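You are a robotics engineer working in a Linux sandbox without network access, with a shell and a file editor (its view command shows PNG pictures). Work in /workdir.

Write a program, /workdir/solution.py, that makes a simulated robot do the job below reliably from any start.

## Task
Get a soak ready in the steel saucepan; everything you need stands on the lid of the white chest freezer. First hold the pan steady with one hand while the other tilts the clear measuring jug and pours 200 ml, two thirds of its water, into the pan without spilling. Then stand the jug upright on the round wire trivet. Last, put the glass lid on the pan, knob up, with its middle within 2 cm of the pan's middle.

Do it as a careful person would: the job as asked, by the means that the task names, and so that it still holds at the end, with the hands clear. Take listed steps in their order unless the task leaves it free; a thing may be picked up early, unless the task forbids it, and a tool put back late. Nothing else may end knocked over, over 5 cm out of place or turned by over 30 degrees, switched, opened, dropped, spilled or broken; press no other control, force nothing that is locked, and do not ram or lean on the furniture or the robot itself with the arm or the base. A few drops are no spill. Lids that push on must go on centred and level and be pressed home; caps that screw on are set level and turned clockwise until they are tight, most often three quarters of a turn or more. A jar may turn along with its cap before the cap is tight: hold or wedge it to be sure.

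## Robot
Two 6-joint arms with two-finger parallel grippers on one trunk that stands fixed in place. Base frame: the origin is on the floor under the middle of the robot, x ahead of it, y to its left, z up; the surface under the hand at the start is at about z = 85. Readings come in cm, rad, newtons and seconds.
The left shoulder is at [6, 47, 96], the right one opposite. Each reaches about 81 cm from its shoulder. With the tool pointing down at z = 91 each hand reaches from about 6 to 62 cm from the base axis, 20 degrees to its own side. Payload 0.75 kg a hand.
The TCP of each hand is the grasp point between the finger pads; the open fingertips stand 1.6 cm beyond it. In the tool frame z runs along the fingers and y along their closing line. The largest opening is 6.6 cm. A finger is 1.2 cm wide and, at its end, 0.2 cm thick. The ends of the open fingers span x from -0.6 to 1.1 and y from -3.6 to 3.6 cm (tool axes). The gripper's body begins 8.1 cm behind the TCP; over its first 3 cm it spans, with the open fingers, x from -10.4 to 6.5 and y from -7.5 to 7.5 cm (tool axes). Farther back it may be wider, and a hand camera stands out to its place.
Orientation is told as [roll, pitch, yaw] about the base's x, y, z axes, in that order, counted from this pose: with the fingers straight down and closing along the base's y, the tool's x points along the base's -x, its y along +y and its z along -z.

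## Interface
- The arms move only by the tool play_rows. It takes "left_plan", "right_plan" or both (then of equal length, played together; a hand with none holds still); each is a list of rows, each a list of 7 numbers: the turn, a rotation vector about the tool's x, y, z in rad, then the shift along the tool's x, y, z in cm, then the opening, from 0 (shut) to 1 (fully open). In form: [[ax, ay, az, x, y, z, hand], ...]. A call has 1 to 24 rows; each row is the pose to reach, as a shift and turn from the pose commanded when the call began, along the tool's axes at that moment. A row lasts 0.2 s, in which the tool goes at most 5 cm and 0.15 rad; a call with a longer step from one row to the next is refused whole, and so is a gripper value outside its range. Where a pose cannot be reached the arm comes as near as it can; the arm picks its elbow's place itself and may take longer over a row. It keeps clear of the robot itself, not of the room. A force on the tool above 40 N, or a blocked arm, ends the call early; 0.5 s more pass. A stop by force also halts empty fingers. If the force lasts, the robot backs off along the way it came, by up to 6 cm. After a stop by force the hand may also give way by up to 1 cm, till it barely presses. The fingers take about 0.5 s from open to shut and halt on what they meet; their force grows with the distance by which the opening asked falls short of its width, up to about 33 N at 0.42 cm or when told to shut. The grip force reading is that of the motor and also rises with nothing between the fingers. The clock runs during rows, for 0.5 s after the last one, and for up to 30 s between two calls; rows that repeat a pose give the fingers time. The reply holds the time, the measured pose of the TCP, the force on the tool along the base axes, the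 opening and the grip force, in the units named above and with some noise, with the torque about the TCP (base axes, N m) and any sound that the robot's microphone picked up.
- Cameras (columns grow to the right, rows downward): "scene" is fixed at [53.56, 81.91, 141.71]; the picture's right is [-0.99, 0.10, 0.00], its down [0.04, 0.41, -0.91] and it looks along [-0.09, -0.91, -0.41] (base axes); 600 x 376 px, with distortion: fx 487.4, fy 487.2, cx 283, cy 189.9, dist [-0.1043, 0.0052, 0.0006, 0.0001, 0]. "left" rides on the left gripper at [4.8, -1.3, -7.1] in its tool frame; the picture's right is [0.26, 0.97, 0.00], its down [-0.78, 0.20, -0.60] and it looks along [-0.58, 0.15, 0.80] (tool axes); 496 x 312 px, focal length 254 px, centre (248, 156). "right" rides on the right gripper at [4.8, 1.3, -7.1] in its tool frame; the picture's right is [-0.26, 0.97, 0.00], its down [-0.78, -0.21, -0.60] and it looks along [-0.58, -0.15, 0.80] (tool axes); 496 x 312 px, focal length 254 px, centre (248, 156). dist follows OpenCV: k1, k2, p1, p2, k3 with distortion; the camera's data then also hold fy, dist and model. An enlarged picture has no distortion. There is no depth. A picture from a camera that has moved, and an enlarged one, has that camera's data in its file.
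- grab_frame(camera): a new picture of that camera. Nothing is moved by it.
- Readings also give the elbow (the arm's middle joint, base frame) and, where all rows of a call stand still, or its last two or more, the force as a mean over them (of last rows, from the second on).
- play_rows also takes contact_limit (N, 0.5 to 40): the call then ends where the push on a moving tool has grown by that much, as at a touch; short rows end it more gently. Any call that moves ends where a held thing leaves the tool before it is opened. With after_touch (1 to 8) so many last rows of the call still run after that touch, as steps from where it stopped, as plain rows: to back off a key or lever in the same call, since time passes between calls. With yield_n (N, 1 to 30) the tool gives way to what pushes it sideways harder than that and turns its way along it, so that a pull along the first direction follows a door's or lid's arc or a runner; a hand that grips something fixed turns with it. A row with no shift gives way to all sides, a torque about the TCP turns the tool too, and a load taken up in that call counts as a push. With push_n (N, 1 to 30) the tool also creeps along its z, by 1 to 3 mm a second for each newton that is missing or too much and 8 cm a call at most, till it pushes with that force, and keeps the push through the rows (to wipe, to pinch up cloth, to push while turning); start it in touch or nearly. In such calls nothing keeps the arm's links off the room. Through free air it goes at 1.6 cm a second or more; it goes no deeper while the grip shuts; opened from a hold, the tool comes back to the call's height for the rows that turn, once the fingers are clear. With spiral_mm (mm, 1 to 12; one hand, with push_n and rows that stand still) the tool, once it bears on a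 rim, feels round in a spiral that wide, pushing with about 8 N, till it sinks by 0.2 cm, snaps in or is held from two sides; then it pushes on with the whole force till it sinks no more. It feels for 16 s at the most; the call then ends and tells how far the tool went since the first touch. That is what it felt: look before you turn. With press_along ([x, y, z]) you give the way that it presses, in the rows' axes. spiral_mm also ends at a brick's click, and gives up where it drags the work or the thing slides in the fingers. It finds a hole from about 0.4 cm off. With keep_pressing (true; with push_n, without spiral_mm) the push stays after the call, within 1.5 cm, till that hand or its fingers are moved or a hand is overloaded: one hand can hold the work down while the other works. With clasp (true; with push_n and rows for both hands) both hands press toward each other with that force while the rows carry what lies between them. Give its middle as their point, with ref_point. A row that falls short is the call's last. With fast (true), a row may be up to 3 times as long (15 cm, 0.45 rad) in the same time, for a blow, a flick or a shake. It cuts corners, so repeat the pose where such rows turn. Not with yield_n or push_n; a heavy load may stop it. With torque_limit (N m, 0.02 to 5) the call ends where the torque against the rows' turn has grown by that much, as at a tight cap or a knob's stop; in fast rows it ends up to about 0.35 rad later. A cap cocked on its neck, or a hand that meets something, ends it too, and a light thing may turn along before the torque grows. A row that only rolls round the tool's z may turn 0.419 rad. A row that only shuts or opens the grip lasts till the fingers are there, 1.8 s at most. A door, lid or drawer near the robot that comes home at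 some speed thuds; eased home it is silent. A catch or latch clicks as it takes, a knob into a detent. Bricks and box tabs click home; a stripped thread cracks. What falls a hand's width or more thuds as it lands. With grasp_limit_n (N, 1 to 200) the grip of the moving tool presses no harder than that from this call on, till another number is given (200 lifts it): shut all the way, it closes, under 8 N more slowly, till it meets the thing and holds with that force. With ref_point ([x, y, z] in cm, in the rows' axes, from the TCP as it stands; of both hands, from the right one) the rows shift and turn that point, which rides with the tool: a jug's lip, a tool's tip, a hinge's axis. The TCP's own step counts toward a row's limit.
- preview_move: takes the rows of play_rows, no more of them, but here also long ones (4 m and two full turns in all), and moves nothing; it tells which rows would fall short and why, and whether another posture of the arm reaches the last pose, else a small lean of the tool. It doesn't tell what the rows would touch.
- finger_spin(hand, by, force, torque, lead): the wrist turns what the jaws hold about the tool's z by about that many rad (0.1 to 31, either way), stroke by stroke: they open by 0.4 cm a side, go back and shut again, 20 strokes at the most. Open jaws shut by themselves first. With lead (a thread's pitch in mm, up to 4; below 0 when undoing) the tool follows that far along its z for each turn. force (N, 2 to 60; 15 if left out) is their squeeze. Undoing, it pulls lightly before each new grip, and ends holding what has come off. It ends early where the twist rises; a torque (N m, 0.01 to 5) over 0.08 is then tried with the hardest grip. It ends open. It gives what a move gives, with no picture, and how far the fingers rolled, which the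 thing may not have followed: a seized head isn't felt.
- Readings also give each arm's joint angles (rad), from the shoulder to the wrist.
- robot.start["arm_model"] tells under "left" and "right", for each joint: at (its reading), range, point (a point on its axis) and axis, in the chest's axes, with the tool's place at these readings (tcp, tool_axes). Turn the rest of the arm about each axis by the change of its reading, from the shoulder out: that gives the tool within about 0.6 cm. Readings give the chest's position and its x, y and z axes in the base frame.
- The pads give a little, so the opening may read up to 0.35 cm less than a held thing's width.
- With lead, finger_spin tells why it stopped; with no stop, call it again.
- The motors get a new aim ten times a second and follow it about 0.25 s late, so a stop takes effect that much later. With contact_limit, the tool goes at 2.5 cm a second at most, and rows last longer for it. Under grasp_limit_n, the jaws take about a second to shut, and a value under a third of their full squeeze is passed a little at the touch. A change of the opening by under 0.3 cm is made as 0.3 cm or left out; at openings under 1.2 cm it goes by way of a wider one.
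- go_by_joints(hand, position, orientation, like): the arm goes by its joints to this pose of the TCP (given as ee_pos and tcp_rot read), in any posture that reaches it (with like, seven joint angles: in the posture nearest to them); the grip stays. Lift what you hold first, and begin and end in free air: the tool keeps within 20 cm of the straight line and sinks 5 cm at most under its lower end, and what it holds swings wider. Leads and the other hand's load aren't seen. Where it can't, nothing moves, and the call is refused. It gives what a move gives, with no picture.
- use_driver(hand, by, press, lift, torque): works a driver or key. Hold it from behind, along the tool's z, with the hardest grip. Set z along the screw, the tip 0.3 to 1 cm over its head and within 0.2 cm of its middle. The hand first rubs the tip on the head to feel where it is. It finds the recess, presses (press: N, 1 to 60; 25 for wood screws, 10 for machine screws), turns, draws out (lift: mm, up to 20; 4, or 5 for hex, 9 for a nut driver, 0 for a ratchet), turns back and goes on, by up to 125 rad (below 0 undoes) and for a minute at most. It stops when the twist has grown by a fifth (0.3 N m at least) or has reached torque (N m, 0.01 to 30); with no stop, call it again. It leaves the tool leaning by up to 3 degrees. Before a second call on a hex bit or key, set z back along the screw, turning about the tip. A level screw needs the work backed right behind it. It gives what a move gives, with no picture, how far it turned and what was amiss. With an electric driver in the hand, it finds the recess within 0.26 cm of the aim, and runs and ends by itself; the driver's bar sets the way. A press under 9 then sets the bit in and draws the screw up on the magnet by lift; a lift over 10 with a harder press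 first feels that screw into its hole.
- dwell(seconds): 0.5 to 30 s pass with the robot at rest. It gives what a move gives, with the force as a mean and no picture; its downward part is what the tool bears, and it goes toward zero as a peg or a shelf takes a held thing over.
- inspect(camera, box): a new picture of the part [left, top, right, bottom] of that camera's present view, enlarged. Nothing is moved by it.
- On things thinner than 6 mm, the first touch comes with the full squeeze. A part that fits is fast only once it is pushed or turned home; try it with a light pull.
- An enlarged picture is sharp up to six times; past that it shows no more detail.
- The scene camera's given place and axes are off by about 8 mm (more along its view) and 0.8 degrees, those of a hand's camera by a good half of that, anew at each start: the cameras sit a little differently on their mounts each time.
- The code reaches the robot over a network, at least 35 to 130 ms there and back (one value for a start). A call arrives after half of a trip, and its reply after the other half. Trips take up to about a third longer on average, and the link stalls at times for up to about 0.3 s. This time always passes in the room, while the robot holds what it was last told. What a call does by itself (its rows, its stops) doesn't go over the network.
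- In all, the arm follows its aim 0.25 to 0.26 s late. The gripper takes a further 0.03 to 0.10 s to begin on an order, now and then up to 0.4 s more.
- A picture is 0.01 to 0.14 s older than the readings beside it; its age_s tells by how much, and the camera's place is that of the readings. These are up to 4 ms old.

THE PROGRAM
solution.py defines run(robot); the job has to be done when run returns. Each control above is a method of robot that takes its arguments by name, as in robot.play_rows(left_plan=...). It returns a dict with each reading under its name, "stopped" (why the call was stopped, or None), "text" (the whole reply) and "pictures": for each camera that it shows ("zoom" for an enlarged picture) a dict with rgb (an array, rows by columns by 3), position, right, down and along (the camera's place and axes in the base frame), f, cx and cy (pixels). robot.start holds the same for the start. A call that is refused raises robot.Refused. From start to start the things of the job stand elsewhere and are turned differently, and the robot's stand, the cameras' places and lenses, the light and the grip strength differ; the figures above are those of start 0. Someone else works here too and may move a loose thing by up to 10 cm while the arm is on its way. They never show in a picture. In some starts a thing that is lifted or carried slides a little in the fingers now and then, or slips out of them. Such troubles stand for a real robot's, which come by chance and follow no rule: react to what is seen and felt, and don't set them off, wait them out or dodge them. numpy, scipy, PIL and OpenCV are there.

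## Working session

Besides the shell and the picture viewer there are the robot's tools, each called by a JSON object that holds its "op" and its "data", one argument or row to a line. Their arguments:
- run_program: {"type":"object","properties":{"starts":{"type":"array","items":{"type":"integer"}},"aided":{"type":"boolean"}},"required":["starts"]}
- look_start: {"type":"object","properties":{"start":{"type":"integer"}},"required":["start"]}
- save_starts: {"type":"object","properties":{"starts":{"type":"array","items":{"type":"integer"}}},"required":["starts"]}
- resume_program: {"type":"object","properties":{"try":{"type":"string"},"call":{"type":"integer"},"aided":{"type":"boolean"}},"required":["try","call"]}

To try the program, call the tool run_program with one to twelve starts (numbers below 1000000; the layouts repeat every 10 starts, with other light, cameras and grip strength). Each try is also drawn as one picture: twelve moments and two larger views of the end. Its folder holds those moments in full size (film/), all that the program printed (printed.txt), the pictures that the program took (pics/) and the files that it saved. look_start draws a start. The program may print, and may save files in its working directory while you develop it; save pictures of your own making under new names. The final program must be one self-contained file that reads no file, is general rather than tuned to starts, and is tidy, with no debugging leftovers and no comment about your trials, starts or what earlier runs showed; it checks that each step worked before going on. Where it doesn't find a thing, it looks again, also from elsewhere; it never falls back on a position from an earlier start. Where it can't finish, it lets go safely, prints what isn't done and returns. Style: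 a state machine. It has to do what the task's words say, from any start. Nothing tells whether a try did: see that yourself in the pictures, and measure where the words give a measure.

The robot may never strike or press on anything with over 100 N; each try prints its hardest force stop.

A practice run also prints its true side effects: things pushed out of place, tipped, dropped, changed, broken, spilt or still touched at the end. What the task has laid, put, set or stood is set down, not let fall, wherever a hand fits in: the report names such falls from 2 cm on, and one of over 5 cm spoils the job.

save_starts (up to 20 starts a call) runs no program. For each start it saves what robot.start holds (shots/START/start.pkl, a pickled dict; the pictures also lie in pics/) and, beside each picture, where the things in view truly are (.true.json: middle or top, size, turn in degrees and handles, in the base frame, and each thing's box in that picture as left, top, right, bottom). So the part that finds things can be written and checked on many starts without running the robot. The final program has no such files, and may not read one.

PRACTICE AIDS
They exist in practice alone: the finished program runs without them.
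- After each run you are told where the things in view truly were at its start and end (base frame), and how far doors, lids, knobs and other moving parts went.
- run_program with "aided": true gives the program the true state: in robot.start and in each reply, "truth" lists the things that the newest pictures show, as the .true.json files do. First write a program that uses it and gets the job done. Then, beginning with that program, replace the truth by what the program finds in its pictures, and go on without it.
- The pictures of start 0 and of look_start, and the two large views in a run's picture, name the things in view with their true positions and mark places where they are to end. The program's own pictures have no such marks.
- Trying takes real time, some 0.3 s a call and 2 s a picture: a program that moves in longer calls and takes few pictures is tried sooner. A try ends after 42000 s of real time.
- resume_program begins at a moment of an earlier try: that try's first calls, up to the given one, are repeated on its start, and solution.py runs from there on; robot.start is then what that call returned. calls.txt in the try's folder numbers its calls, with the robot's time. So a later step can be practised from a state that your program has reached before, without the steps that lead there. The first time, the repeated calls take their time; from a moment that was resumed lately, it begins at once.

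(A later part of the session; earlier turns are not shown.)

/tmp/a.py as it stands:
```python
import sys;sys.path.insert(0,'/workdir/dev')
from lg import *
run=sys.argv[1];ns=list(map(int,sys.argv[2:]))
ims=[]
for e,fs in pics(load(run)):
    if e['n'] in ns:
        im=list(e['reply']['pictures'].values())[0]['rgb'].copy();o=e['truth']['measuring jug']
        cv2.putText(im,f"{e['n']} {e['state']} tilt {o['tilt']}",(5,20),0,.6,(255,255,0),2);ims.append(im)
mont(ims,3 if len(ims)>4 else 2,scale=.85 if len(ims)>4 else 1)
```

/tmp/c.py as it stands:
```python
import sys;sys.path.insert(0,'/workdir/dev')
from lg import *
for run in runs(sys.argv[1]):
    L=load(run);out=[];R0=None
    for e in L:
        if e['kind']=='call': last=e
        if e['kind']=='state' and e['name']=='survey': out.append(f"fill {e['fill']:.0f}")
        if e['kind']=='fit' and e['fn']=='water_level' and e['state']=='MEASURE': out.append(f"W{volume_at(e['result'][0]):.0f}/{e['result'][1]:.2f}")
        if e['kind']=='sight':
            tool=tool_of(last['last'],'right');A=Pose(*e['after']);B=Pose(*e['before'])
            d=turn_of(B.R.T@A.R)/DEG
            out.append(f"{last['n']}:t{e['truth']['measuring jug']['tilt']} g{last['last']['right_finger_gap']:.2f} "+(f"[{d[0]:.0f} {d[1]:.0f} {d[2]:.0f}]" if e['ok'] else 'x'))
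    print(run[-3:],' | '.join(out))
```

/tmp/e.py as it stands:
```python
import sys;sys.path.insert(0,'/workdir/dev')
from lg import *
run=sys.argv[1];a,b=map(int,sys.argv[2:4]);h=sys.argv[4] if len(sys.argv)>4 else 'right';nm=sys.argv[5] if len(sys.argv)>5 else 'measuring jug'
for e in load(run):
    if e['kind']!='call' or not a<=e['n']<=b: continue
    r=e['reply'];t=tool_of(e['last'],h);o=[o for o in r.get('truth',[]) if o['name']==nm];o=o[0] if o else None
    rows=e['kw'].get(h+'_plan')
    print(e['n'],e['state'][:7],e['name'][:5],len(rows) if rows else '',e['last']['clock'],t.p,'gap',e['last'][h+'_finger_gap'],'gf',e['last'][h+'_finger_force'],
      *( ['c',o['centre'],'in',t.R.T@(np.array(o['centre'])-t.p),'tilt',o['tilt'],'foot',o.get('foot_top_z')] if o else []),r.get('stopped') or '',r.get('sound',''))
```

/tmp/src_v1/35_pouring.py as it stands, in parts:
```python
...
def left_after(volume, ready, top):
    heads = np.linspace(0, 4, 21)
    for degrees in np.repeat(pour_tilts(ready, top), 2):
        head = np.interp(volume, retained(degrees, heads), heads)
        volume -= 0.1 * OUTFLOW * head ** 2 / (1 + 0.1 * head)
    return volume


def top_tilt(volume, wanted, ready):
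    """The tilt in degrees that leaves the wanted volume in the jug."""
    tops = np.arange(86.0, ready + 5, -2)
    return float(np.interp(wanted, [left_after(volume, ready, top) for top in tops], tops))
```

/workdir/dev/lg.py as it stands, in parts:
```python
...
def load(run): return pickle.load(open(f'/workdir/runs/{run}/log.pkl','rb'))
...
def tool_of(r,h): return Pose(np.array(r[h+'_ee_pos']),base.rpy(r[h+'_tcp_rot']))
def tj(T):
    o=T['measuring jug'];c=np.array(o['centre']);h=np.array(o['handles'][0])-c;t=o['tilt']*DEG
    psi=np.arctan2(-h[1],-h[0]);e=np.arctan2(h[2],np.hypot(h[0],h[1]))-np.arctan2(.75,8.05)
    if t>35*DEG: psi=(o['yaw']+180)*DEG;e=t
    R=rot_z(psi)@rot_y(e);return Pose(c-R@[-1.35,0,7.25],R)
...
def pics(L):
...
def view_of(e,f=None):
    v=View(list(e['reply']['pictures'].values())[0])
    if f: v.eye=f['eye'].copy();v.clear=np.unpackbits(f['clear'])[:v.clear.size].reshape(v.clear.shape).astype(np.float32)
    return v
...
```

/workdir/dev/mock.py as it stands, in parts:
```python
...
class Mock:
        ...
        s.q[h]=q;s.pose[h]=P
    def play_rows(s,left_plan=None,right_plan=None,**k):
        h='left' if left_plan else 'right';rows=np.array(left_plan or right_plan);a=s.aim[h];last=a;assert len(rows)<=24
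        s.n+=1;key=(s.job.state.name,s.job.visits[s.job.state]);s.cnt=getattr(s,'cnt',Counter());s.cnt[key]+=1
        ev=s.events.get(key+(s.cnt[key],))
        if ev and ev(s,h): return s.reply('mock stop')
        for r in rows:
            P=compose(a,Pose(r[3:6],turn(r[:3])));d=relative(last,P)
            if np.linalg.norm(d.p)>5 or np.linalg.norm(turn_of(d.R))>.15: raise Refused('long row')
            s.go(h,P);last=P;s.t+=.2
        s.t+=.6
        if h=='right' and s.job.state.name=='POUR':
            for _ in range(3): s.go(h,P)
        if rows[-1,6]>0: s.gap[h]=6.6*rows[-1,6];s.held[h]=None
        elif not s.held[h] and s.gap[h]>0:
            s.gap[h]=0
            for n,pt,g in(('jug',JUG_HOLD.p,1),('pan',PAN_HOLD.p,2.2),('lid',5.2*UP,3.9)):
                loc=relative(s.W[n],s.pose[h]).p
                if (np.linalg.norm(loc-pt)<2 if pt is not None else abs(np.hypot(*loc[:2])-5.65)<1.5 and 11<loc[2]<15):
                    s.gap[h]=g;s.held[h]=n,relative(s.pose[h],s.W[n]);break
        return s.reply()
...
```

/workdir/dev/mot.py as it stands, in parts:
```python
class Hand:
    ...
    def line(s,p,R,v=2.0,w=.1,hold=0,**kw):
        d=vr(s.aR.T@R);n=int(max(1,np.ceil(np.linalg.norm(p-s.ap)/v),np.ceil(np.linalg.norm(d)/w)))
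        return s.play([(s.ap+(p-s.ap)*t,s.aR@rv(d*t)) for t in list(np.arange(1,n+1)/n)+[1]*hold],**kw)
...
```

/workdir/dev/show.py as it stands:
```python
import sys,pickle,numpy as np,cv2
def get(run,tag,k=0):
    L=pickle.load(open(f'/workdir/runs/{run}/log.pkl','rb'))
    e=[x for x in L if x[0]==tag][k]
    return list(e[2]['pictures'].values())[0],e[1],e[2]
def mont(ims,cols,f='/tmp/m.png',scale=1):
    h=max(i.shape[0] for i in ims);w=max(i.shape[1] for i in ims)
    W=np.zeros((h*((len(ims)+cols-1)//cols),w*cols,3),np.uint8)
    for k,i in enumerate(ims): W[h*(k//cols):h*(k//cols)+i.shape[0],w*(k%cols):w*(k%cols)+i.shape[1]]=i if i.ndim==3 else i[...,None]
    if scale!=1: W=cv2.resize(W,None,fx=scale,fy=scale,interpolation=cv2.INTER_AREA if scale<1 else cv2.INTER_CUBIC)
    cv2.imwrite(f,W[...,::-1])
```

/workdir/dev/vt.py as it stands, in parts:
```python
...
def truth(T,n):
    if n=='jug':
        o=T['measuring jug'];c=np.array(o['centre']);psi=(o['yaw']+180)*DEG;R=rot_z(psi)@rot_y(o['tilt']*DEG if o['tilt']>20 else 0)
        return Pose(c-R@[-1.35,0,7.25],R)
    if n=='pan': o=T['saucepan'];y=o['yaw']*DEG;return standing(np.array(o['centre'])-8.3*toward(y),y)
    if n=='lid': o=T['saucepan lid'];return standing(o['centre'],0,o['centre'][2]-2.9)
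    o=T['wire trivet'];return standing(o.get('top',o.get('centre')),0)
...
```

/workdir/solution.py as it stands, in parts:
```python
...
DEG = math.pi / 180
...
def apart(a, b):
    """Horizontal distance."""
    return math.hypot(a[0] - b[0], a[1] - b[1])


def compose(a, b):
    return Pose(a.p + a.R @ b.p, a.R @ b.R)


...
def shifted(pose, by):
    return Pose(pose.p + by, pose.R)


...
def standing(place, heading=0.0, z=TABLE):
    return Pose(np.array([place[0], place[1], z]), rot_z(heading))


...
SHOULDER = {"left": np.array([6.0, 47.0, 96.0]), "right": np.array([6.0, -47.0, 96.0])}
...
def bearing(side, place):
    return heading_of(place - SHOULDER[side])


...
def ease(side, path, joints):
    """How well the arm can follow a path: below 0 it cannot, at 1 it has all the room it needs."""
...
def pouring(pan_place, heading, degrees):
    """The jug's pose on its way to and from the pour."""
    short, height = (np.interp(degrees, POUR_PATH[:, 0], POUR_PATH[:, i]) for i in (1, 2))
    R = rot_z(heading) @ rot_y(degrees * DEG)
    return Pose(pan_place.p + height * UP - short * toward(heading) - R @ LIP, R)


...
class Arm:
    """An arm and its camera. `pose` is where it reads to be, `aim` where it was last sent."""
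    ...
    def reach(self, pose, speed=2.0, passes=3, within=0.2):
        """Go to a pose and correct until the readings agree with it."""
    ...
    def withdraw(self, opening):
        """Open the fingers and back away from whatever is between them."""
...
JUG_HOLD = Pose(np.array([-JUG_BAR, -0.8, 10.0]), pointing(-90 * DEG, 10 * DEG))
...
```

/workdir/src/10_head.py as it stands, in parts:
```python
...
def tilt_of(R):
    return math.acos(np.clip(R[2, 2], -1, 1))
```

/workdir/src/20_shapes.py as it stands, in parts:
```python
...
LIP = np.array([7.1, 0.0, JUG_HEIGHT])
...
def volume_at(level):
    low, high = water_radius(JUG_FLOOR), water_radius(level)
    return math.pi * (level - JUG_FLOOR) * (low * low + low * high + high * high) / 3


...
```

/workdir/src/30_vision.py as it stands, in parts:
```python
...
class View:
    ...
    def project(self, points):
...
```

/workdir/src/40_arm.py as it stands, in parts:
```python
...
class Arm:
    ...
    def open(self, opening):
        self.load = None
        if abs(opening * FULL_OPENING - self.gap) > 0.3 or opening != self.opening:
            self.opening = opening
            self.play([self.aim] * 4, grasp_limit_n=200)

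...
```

```bash
cd /workdir && python3 /tmp/e.py 018_start120 56 90 | cut -c1-170; python3 /tmp/c.py 018_start120; python3 /tmp/a.py 018_start120 64 67 69 75
```

```text
56 TAKE_JU play_ 6 56.4 [ 37.09 -25.89  93.89] gap 4.3 gf 0.1 c [39.6, -18.0, 92.2] in [1.45 8.3  0.64] tilt 0 foot [85.0, 99.5]  
57 TAKE_JU play_ 1 57.1 [ 37.15 -25.61  93.93] gap 4.3 gf 0.0 c [39.6, -18.0, 92.2] in [1.45 8.02 0.72] tilt 0 foot [85.0, 99.5]  
58 TAKE_JU play_ 1 57.9 [ 37.16 -25.4   94.11] gap 4.28 gf 0.1 c [39.6, -17.9, 92.2] in [1.72 7.9  0.74] tilt 0 foot [85.0, 99.5]  
59 TAKE_JU play_ 7 59.9 [ 37.25 -24.79  94.53] gap 0.59 gf 0.3 c [39.7, -17.7, 92.2] in [2.25 7.46 0.98] tilt 0 foot [85.0, 99.5]  
60 TAKE_JU play_ 6 61.7 [ 37.15 -25.02  97.51] gap 0.57 gf 17.1 c [39.4, -18.2, 94.2] in [2.77 7.34 1.02] tilt 6 foot [86.0, 102.4]  
61 TAKE_JU play_ 2 62.6 [ 37.15 -25.02  98.89] gap 0.57 gf 16.7 c [39.5, -18.0, 96.0] in [2.74 7.39 1.  ] tilt 3 foot [88.2, 103.7]  
62 TAKE_JU inspe  62.6 [ 37.15 -25.02  98.89] gap 0.57 gf 16.7 c [39.5, -18.0, 96.0] in [2.74 7.39 1.  ] tilt 3 foot [88.2, 103.7]  
63 POUR play_ 12 66.1 [ 51.04  -9.21 100.17] gap 0.57 gf 17.2 c [47.3, -2.9, 98.2] in [2.79 7.05 0.41] tilt 7 foot [89.8, 106.6]  
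64 POUR inspe  66.1 [ 51.04  -9.21 100.17] gap 0.57 gf 17.2 c [47.3, -2.9, 98.2] in [2.79 7.05 0.41] tilt 7 foot [89.8, 106.6]  
65 POUR play_ 9 68.8 [ 47.8   -2.08 107.16] gap 0.55 gf 15.8 c [46.0, 1.1, 100.1] in [3.9  6.91 0.5 ] tilt 35 foot [89.0, 111.1]  
66 POUR play_ 3 70.0 [ 46.34   0.16 108.2 ] gap 0.55 gf 15.7 c [45.0, 2.6, 100.5] in [4.13 7.05 0.53] tilt 42 foot [89.2, 111.8]  
67 POUR inspe  70.0 [ 46.34   0.16 108.2 ] gap 0.55 gf 15.7 c [45.0, 2.6, 100.5] in [4.13 7.05 0.53] tilt 42 foot [89.2, 111.8]  
68 POUR play_ 4 71.9 [ 45.48   2.71 109.82] gap 0.55 gf 16.0 c [44.6, 4.2, 101.6] in [4.29 7.2  0.5 ] tilt 49 foot [90.2, 112.9]  
69 POUR inspe  71.9 [ 45.48   2.71 109.82] gap 0.55 gf 16.0 c [44.6, 4.2, 101.6] in [4.29 7.2  0.5 ] tilt 49 foot [90.2, 112.9]  
70 POUR play_ 5 74.0 [ 42.69   8.7  112.13] gap 0.55 gf 16.0 c [43.4, 6.4, 103.2] in [4.65 7.99 0.23] tilt 76 foot [93.0, 113.5]  
71 POUR play_ 8 76.3 [ 45.37   3.9  108.09] gap 0.53 gf 15.5 c [44.3, 5.0, 99.8] in [4.33 7.23 0.29] tilt 51 foot [88.3, 111.3]  
72 POUR play_ 10 78.8 [ 50.75  -9.37 103.38] gap 0.55 gf 15.3 c [47.8, -2.9, 100.9] in [2.84 6.96 0.42] tilt 3 foot [93.2, 108.7]  
73 MEASURE play_ 8 81.1 [ 61.18 -19.24 100.16] gap 0.55 gf 15.4 c [62.4, -12.1, 97.3] in [3.03 7.15 0.63] tilt 2 foot [89.8, 104.7]  
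74 MEASURE dwell  82.2 [ 61.23 -19.25 100.07] gap 0.55 gf 15.1 c [62.5, -12.1, 97.2] in [3.03 7.16 0.67] tilt 2 foot [89.7, 104.7]  
75 MEASURE inspe  82.2 [ 61.23 -19.25 100.07] gap 0.55 gf 15.1 c [62.5, -12.1, 97.2] in [3.03 7.16 0.67] tilt 2 foot [89.7, 104.7]  
76 PLACE_J inspe  82.2 [ 61.23 -19.25 100.07] gap 0.55 gf 15.1 c [62.5, -12.1, 97.2] in [3.03 7.16 0.67] tilt 2 foot [89.7, 104.7]  
77 PLACE_J play_ 1 83.6 [ 61.55 -19.38  99.05] gap 0.55 gf 15.6 c [62.7, -12.1, 96.3] in [3.03 7.24 0.62] tilt 1 foot [88.9, 103.6]  
78 PLACE_J inspe  83.6 [ 61.55 -19.38  99.05] gap 0.55 gf 15.6 c [62.8, -12.1, 96.3] in [3.01 7.25 0.72] tilt 1 foot [88.9, 103.6]  
79 PLACE_J play_ 1 84.8 [ 61.71 -19.38  98.81] gap 0.55 gf 15.7 c [62.9, -12.1, 96.2] in [2.98 7.21 0.64] tilt 1 foot [88.7, 103.7]  
80 PLACE_J inspe  84.8 [ 61.71 -19.38  98.81] gap 0.55 gf 15.7 c [62.9, -12.1, 96.2] in [2.98 7.21 0.64] tilt 1 foot [88.7, 103.7]  
81 PLACE_J play_ 3 86.1 [ 61.84 -19.2   97.3 ] gap 0.55 gf 15.8 c [63.0, -11.9, 94.7] in [3.01 7.21 0.64] tilt 2 foot [87.2, 102.3]  
82 PLACE_J play_ 2 87.1 [ 61.82 -19.21  96.84] gap 0.55 gf 15.8 c [63.0, -11.9, 94.3] in [2.96 7.22 0.64] tilt 2 foot [86.7, 101.8]  
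83 PLACE_J play_ 2 88.0 [ 61.8  -19.19  96.36] gap 0.55 gf 15.5 c [63.0, -11.9, 93.9] in [2.9  7.19 0.66] tilt 2 foot [86.3, 101.4]  
84 PLACE_J play_ 2 89.0 [ 61.74 -19.28  96.26] gap 0.55 gf 15.7 c [62.9, -11.9, 93.9] in [2.89 7.26 0.59] tilt 3 foot [86.2, 101.6]  
85 PLACE_J play_ 2 90.0 [ 61.74 -19.37  96.21] gap 0.53 gf 15.3 c [62.9, -12.0, 93.9] in [2.91 7.23 0.55] tilt 3 foot [86.2, 101.7]  
86 PLACE_J play_ 1 90.9 [ 61.77 -19.49  96.16] gap 0.55 gf 15.9 c [63.0, -12.1, 94.0] in [2.77 7.27 0.59] tilt 4 foot [86.1, 101.8]  
87 PLACE_J play_ 4 92.5 [ 61.73 -19.62  95.88] gap 3.33 gf 0.1 c [63.1, -11.7, 93.7] in [2.75 7.83 0.65] tilt 0 foot [86.5, 101.0]  
88 PLACE_J play_ 6 94.3 [ 54.99 -18.62  95.14] gap 3.33 gf 0.0 c [63.1, -11.7, 93.7] in [0.84 7.8  7.36] tilt 0 foot [86.5, 101.0]  
89 PLACE_J play_ 4 95.6 [ 55.02 -18.47 107.07] gap 3.33 gf 0.0 c [63.1, -11.7, 93.7] in [12.61  7.17  8.91] tilt 0 foot [86.5, 101.0]  
90 CHECK_J inspe  95.6 [ 55.02 -18.47 107.07] gap 3.33 gf 0.0 c [63.1, -11.7, 93.7] in [12.61  7.17  8.91] tilt 0 foot [86.5, 101.0]  
120 fill 296 | 62:t3 g0.57 [-1 3 -3] | 64:t7 g0.57 [5 0 2] | 67:t42 g0.55 [2 -2 -2] | 69:t49 g0.55 [0 -0 0] | 75:t2 g0.55 [-3 1 -0] | W113/0.57 | 78:t1 g0.55 [0 -0 1]
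```

```bash
cd /workdir && cat src/[1-5]*.py > solution.py && cat >> solution.py <<'E'
def run(robot):
    arm=Arm(robot,'left');arm.opening=0.0
    arm.withdraw(1.0)
E
cat > /tmp/pe.py <<'E'
import sys;sys.path.insert(0,'/workdir/dev')
from vt import *
q=np.array([.8,.5,1.2,0,.5,0])
for p in ((47,12.2),(47,2.2),(52.8,16.9),(54,19),(57,12),(47,22),(40,20),(40,-4),(55,-3),(38,8)):
    pl=standing(p,np.pi);b=bearing('right',pl.p)
    print(p,round(apart(pl.p,SHOULDER['right'])),' '.join(f"{d}:{ease('right',[compose(pouring(pl,b+d*DEG,t),JUG_HOLD) for t in range(0,81,10)],q):.2f}" for d in range(20,121,10)))
E
python3 /tmp/pe.py
```

```text
(47, 12.2) 72 20:-1.00 30:-1.00 40:0.23 50:0.44 60:0.61 70:0.32 80:-1.00 90:-1.00 100:-1.00 110:-1.00 120:-1.00
(47, 2.2) 64 20:0.37 30:0.69 40:0.86 50:1.00 60:0.74 70:0.51 80:0.39 90:-1.00 100:-1.00 110:-1.00 120:-1.00
(52.8, 16.9) 79 20:-1.00 30:-1.00 40:-1.00 50:-1.00 60:-1.00 70:-1.00 80:-1.00 90:-1.00 100:-1.00 110:-1.00 120:-1.00
(54, 19) 82 20:-1.00 30:-1.00 40:-1.00 50:-1.00 60:-1.00 70:-1.00 80:-1.00 90:-1.00 100:-1.00 110:-1.00 120:-1.00
(57, 12) 78 20:-1.00 30:-1.00 40:-1.00 50:-1.00 60:-1.00 70:-1.00 80:-1.00 90:-1.00 100:-1.00 110:-1.00 120:-1.00
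(47, 22) 80 20:-1.00 30:-1.00 40:-1.00 50:-1.00 60:-1.00 70:-1.00 80:-1.00 90:-1.00 100:-1.00 110:-1.00 120:-1.00
(40, 20) 75 20:-1.00 30:-1.00 40:-1.00 50:0.02 60:0.18 70:0.20 80:0.12 90:-1.00 100:-1.00 110:-1.00 120:-1.00
(40, -4) 55 20:0.26 30:0.76 40:1.00 50:1.00 60:0.80 70:0.66 80:0.59 90:0.65 100:-1.00 110:-1.00 120:-1.00
(55, -3) 66 20:0.31 30:0.57 40:0.75 50:0.93 60:0.72 70:0.47 80:0.33 90:-1.00 100:-1.00 110:-1.00 120:-1.00
(38, 8) 64 20:0.37 30:0.72 40:0.88 50:1.00 60:0.74 70:0.52 80:0.40 90:-1.00 100:-1.00 110:-1.00 120:-1.00
```

{"op": "resume_program", "data": {
  "try": "018_start120",
  "call": 43,
  "aided": true
}}

```text
start 120: the program ran to its end; ended at 43 s after 4 calls; force stops 0; side effects: none; picture: runs/019_start120/film.png
truly, at the start (base frame, cm): saucepan middle [38.7, 12.3, 89.9], turned -180.0 degrees; measuring jug middle [39.6, -18.0, 92.2], turned -107.0 degrees; wire trivet top [63.0, -10.0, 86.5], turned 145.0 degrees; saucepan lid middle [72.1, 14.0, 87.9], turned -13.0 degrees; chest freezer lid middle [53.8, 10.0, 82.2], turned to -0.0 degrees (shut 0.0, open 80.0)
truly, at the end (base frame, cm): saucepan middle [44.5, 17.0, 89.9], turned 179.0 degrees; measuring jug middle [39.6, -18.0, 92.2], turned -107.0 degrees; wire trivet top [63.0, -10.0, 86.5], turned 145.0 degrees; saucepan lid middle [72.1, 14.0, 87.9], turned -12.0 degrees; wire trivet middle [63.0, -10.0, 85.7], turned -180.0 degrees; chest freezer lid middle [53.8, 10.0, 82.2], turned to -0.0 degrees (shut 0.0, open 80.0)
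truly, parts that move: chest freezer lid turns from 0 (shut) to 80 (open) degrees: -0 at the start, -0 to -0 on the way, -0 at the end
```

```bash
cd /workdir && cat src/[1-5]*.py > solution.py && cat >> solution.py <<'E'
def run(robot):
    arm=Arm(robot,'left');arm.opening=0.0
    start=arm.pose
    arm.reach(shifted(start,np.array([-16.,0,0])),1.0)
    arm.reach(start,1.0)
    arm.withdraw(1.0)
E
```

```text
(no output)
```

{"op": "resume_program", "data": {
  "try": "018_start120",
  "call": 43,
  "aided": true
}}

```text
start 120: the program ran to its end; ended at 53 s after 8 calls; force stops 0; side effects: none; picture: runs/020_start120/film.png
truly, at the start (base frame, cm): saucepan middle [38.7, 12.3, 89.9], turned -180.0 degrees; measuring jug middle [39.6, -18.0, 92.2], turned -107.0 degrees; wire trivet top [63.0, -10.0, 86.5], turned 145.0 degrees; saucepan lid middle [72.1, 14.0, 87.9], turned -13.0 degrees; chest freezer lid middle [53.8, 10.0, 82.2], turned to -0.0 degrees (shut 0.0, open 80.0)
truly, at the end (base frame, cm): saucepan middle [44.3, 17.1, 89.9], turned 179.0 degrees; measuring jug middle [39.6, -18.0, 92.2], turned -107.0 degrees; wire trivet top [63.0, -10.0, 86.5], turned 145.0 degrees; saucepan lid middle [72.1, 14.0, 87.9], turned -12.0 degrees; wire trivet middle [63.0, -10.0, 85.7], turned 180.0 degrees; chest freezer lid middle [53.8, 10.0, 82.2], turned to -0.0 degrees (shut 0.0, open 80.0)
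truly, parts that move: chest freezer lid turns from 0 (shut) to 80 (open) degrees: -0 at the start, -0 to -0 on the way, -0 at the end
```

```bash
cd /workdir && cat > /tmp/gb.py <<'E'
import sys;sys.path.insert(0,'/workdir/dev')
from lg import *
ims=[]
def box(v,im,t,lo,hi,col):
    c=np.array(list(itertools.product(*zip(lo,hi))));px=v.project(t.p+c@t.R.T)
    for i in range(8):
        for j in range(i):
            if bin(i^j).count('1')==1: cv2.line(im,tuple(px[i].astype(int)),tuple(px[j].astype(int)),col,1,cv2.LINE_AA)
for run,ns in (('018_start120',(136,165,194,41)),('008_start103',(51,)),('008_start106',(28,))):
  for e,fs in pics(load(run)):
    if e['n'] in ns and e['name']=='inspect':
        v=view_of(e);im=np.clip(255*(v.rgb/255)**.55,0,255).astype(np.uint8)
        for h in('left','right'):
            t=tool_of(e['last'],h);box(v,im,t,(-10.4,-7.5,-11.1),(6.5,7.5,-8.1),(0,255,0) if h=='left' else (255,0,0));box(v,im,t,(-3,-3,-20),(3,3,-11.1),(255,255,0))
        ims.append(im)
mont(ims,2)
E
python3 /tmp/gb.py; ls runs/018_start120/film
```

```text
00_0s.png
01_17s.png
02_42s.png
03_60s.png
04_85s.png
05_108s.png
06_136s.png
07_168s.png
08_208s.png
09_245s.png
10_303s.png
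11_368s.png
```

View /tmp/m.png

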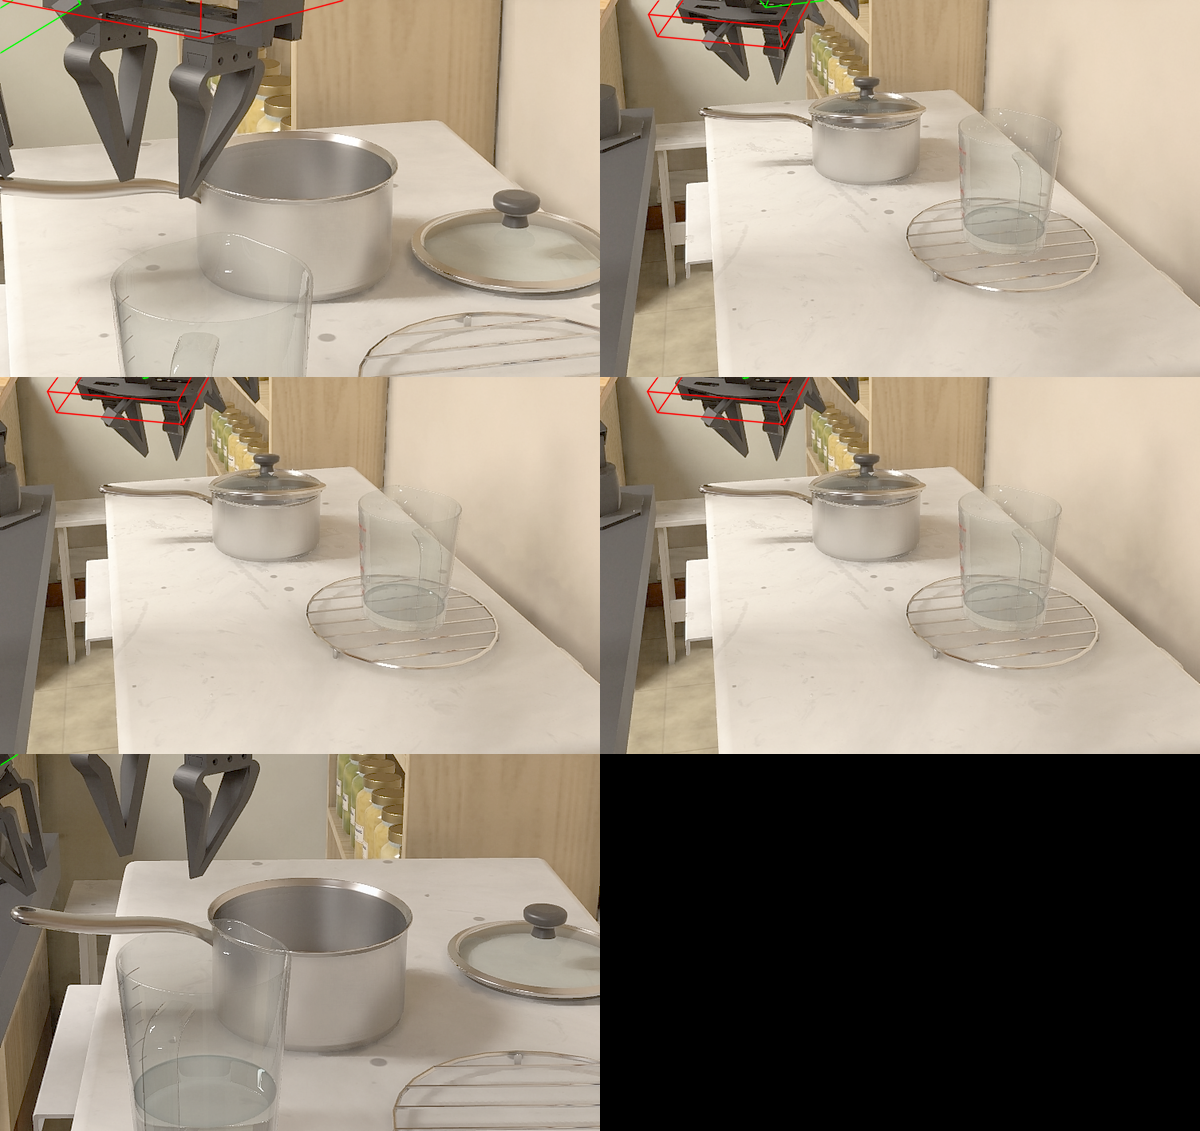

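```bash
cd /workdir && python3 - <<'E'
import sys;sys.path.insert(0,'/workdir/dev')
from lg import *
from PIL import Image
ims=[]
for f,b in (('runs/018_start120/film/06_136s.png',(230,120,530,320)),('runs/018_start120/film/00_0s.png',(50,0,350,200)),('runs/018_start120/film/05_108s.png',(0,0,360,240)),('start0/pics/000_scene.png',(250,20,550,220))):
    im=Image.open(f).convert('RGB');print(im.size);k=im.size[0]/600
    im=np.array(im.crop(tuple(int(x*k) for x in b)).resize((660,440),Image.BICUBIC));ims.append((255*(im/255)**.55).astype(np.uint8))
mont(ims,2)
E
```

```text
(640, 400)
(640, 400)
(640, 400)
(600, 376)
```

View /tmp/m.png

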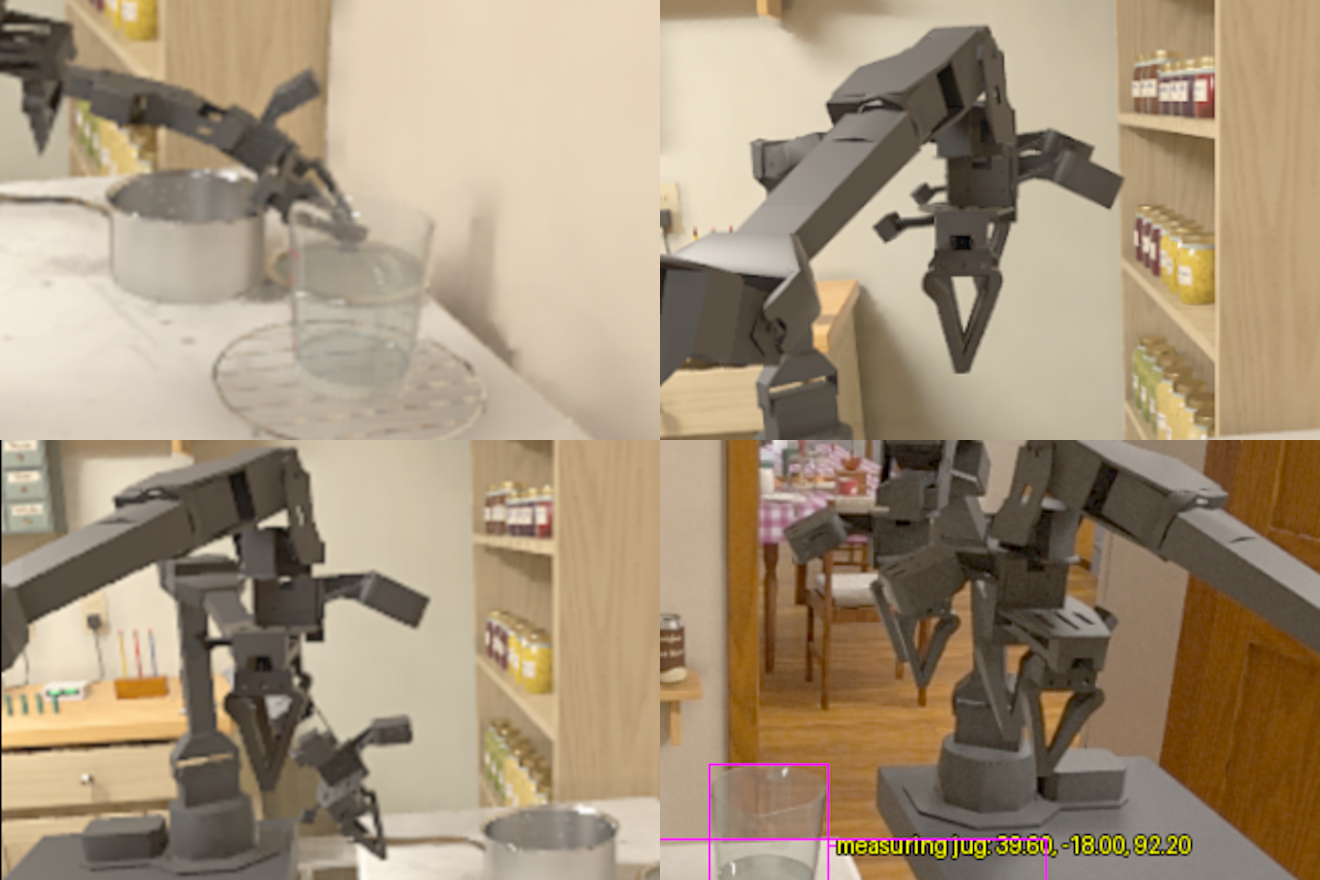

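```bash
cd /workdir && cat > /tmp/pt.py <<'E'
# tilt of the jug round the pour: program's estimate, truth (from the box height and handle), commanded
import sys;sys.path.insert(0,'/workdir/dev')
from lg import *
for run in sum((runs(p) for p in sys.argv[1:]),[]):
    L=load(run);C=None;out=[];prev=None
    for e in L:
        if e['kind']=='sight': C=tool_of(last['last'],'right').R.T@e['after'][1];ok=e['ok']
        if e['kind']=='state' and e['name']=='survey': out.append(f"fill {e['fill']:.0f}")
        if e['kind']=='fit' and e['fn']=='water_level' and e['state']=='MEASURE': out.append(f"W{volume_at(e['result'][0]):.0f}/{e['result'][1]:.2f}")
        if e['kind']=='call':
            last=e
            if e['state']=='POUR' and C is not None and e['name']=='play_rows':
                o=e['truth']['measuring jug'];t=tool_of(e['last'],'right');est=tilt_of(t.R@C)/DEG
                if o['tilt']>44:
                    J=tj(e['truth']);lip=J.p+J.R@LIP-truth(e['truth'],'pan').p
                    out.append(f"{e['n']}@{e['last']['clock']} est{est:.1f} true{o['tilt']} g{e['last']['right_finger_gap']:.2f}"+(f" lip{np.round(lip,1)}" if o['tilt']>60 else ''))
    print(run[-3:],' | '.join(out))
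E
python3 /tmp/pt.py '018*'; python3 - <<'E'
import sys;sys.path.insert(0,'/workdir/dev')
from lg import *
print(top_tilt(296,296-(200+296*2/3)/2,50),[(t,round(left_after(296,50,t))) for t in (75,76,77,78,79)])
L=[e for e in load('018_start120') if e['kind']=='call']
for e in L[67:72]:
    if 'right_plan' in e['kw']: print(e['n'],np.round(np.linalg.norm(np.array(e['kw']['right_plan'])[:,:3],axis=1)/DEG,1),e['last']['right_joint angles'],e['reply']['text'][:300].replace('\n',' ')[:100])
E
```

```text
120 fill 296 | 68@71.9 est49.8 true49 g0.55 | 70@74.0 est76.8 true76 g0.55 lip[ 2.5 -2.4 11.7] | 71@76.3 est51.2 true51 g0.53 | W113/0.57
77.4247421548815 [(75, 126), (76, 114), (77, 102), (78, 91), (79, 80)]
68 [2.1 4.1 6.2 8.3] [1.101, 0.443, 0.0, 1.433, -1.799, 0.71, 1.112] clock: 71.9 left_ee_pos: [16.05, 18.19, 93.14] left_tcp_rot: [0.058, -0.497, -0.012] left_ft_force: 
70 [ 6.1 11.6 17.1 22.6 28. ] [1.208, 0.595, 0.0, 1.121, -1.639, 0.819, 0.417] clock: 74.0 left_ee_pos: [16.03, 18.2, 93.14] left_tcp_rot: [0.058, -0.497, -0.01] left_ft_force: [2
71 [ 0.6  0.6  0.6  5.  10.6 16.2 21.8 27.4] [1.112, 0.49, 0.0, 1.407, -1.803, 0.712, 1.094] clock: 76.3 left_ee_pos: [16.02, 18.2, 93.14] left_tcp_rot: [0.058, -0.497, -0.01] left_ft_force: [2
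72 [ 5.1 10.3 15.4 20.5 25.6 30.7 35.8 41.  46.1 51.2] [0.819, 0.321, 0.0, 1.876, -2.513, 0.641, 2.698] clock: 78.8 left_ee_pos: [16.02, 18.21, 93.14] left_tcp_rot: [0.058, -0.497, -0.01] left_ft_force: [
```

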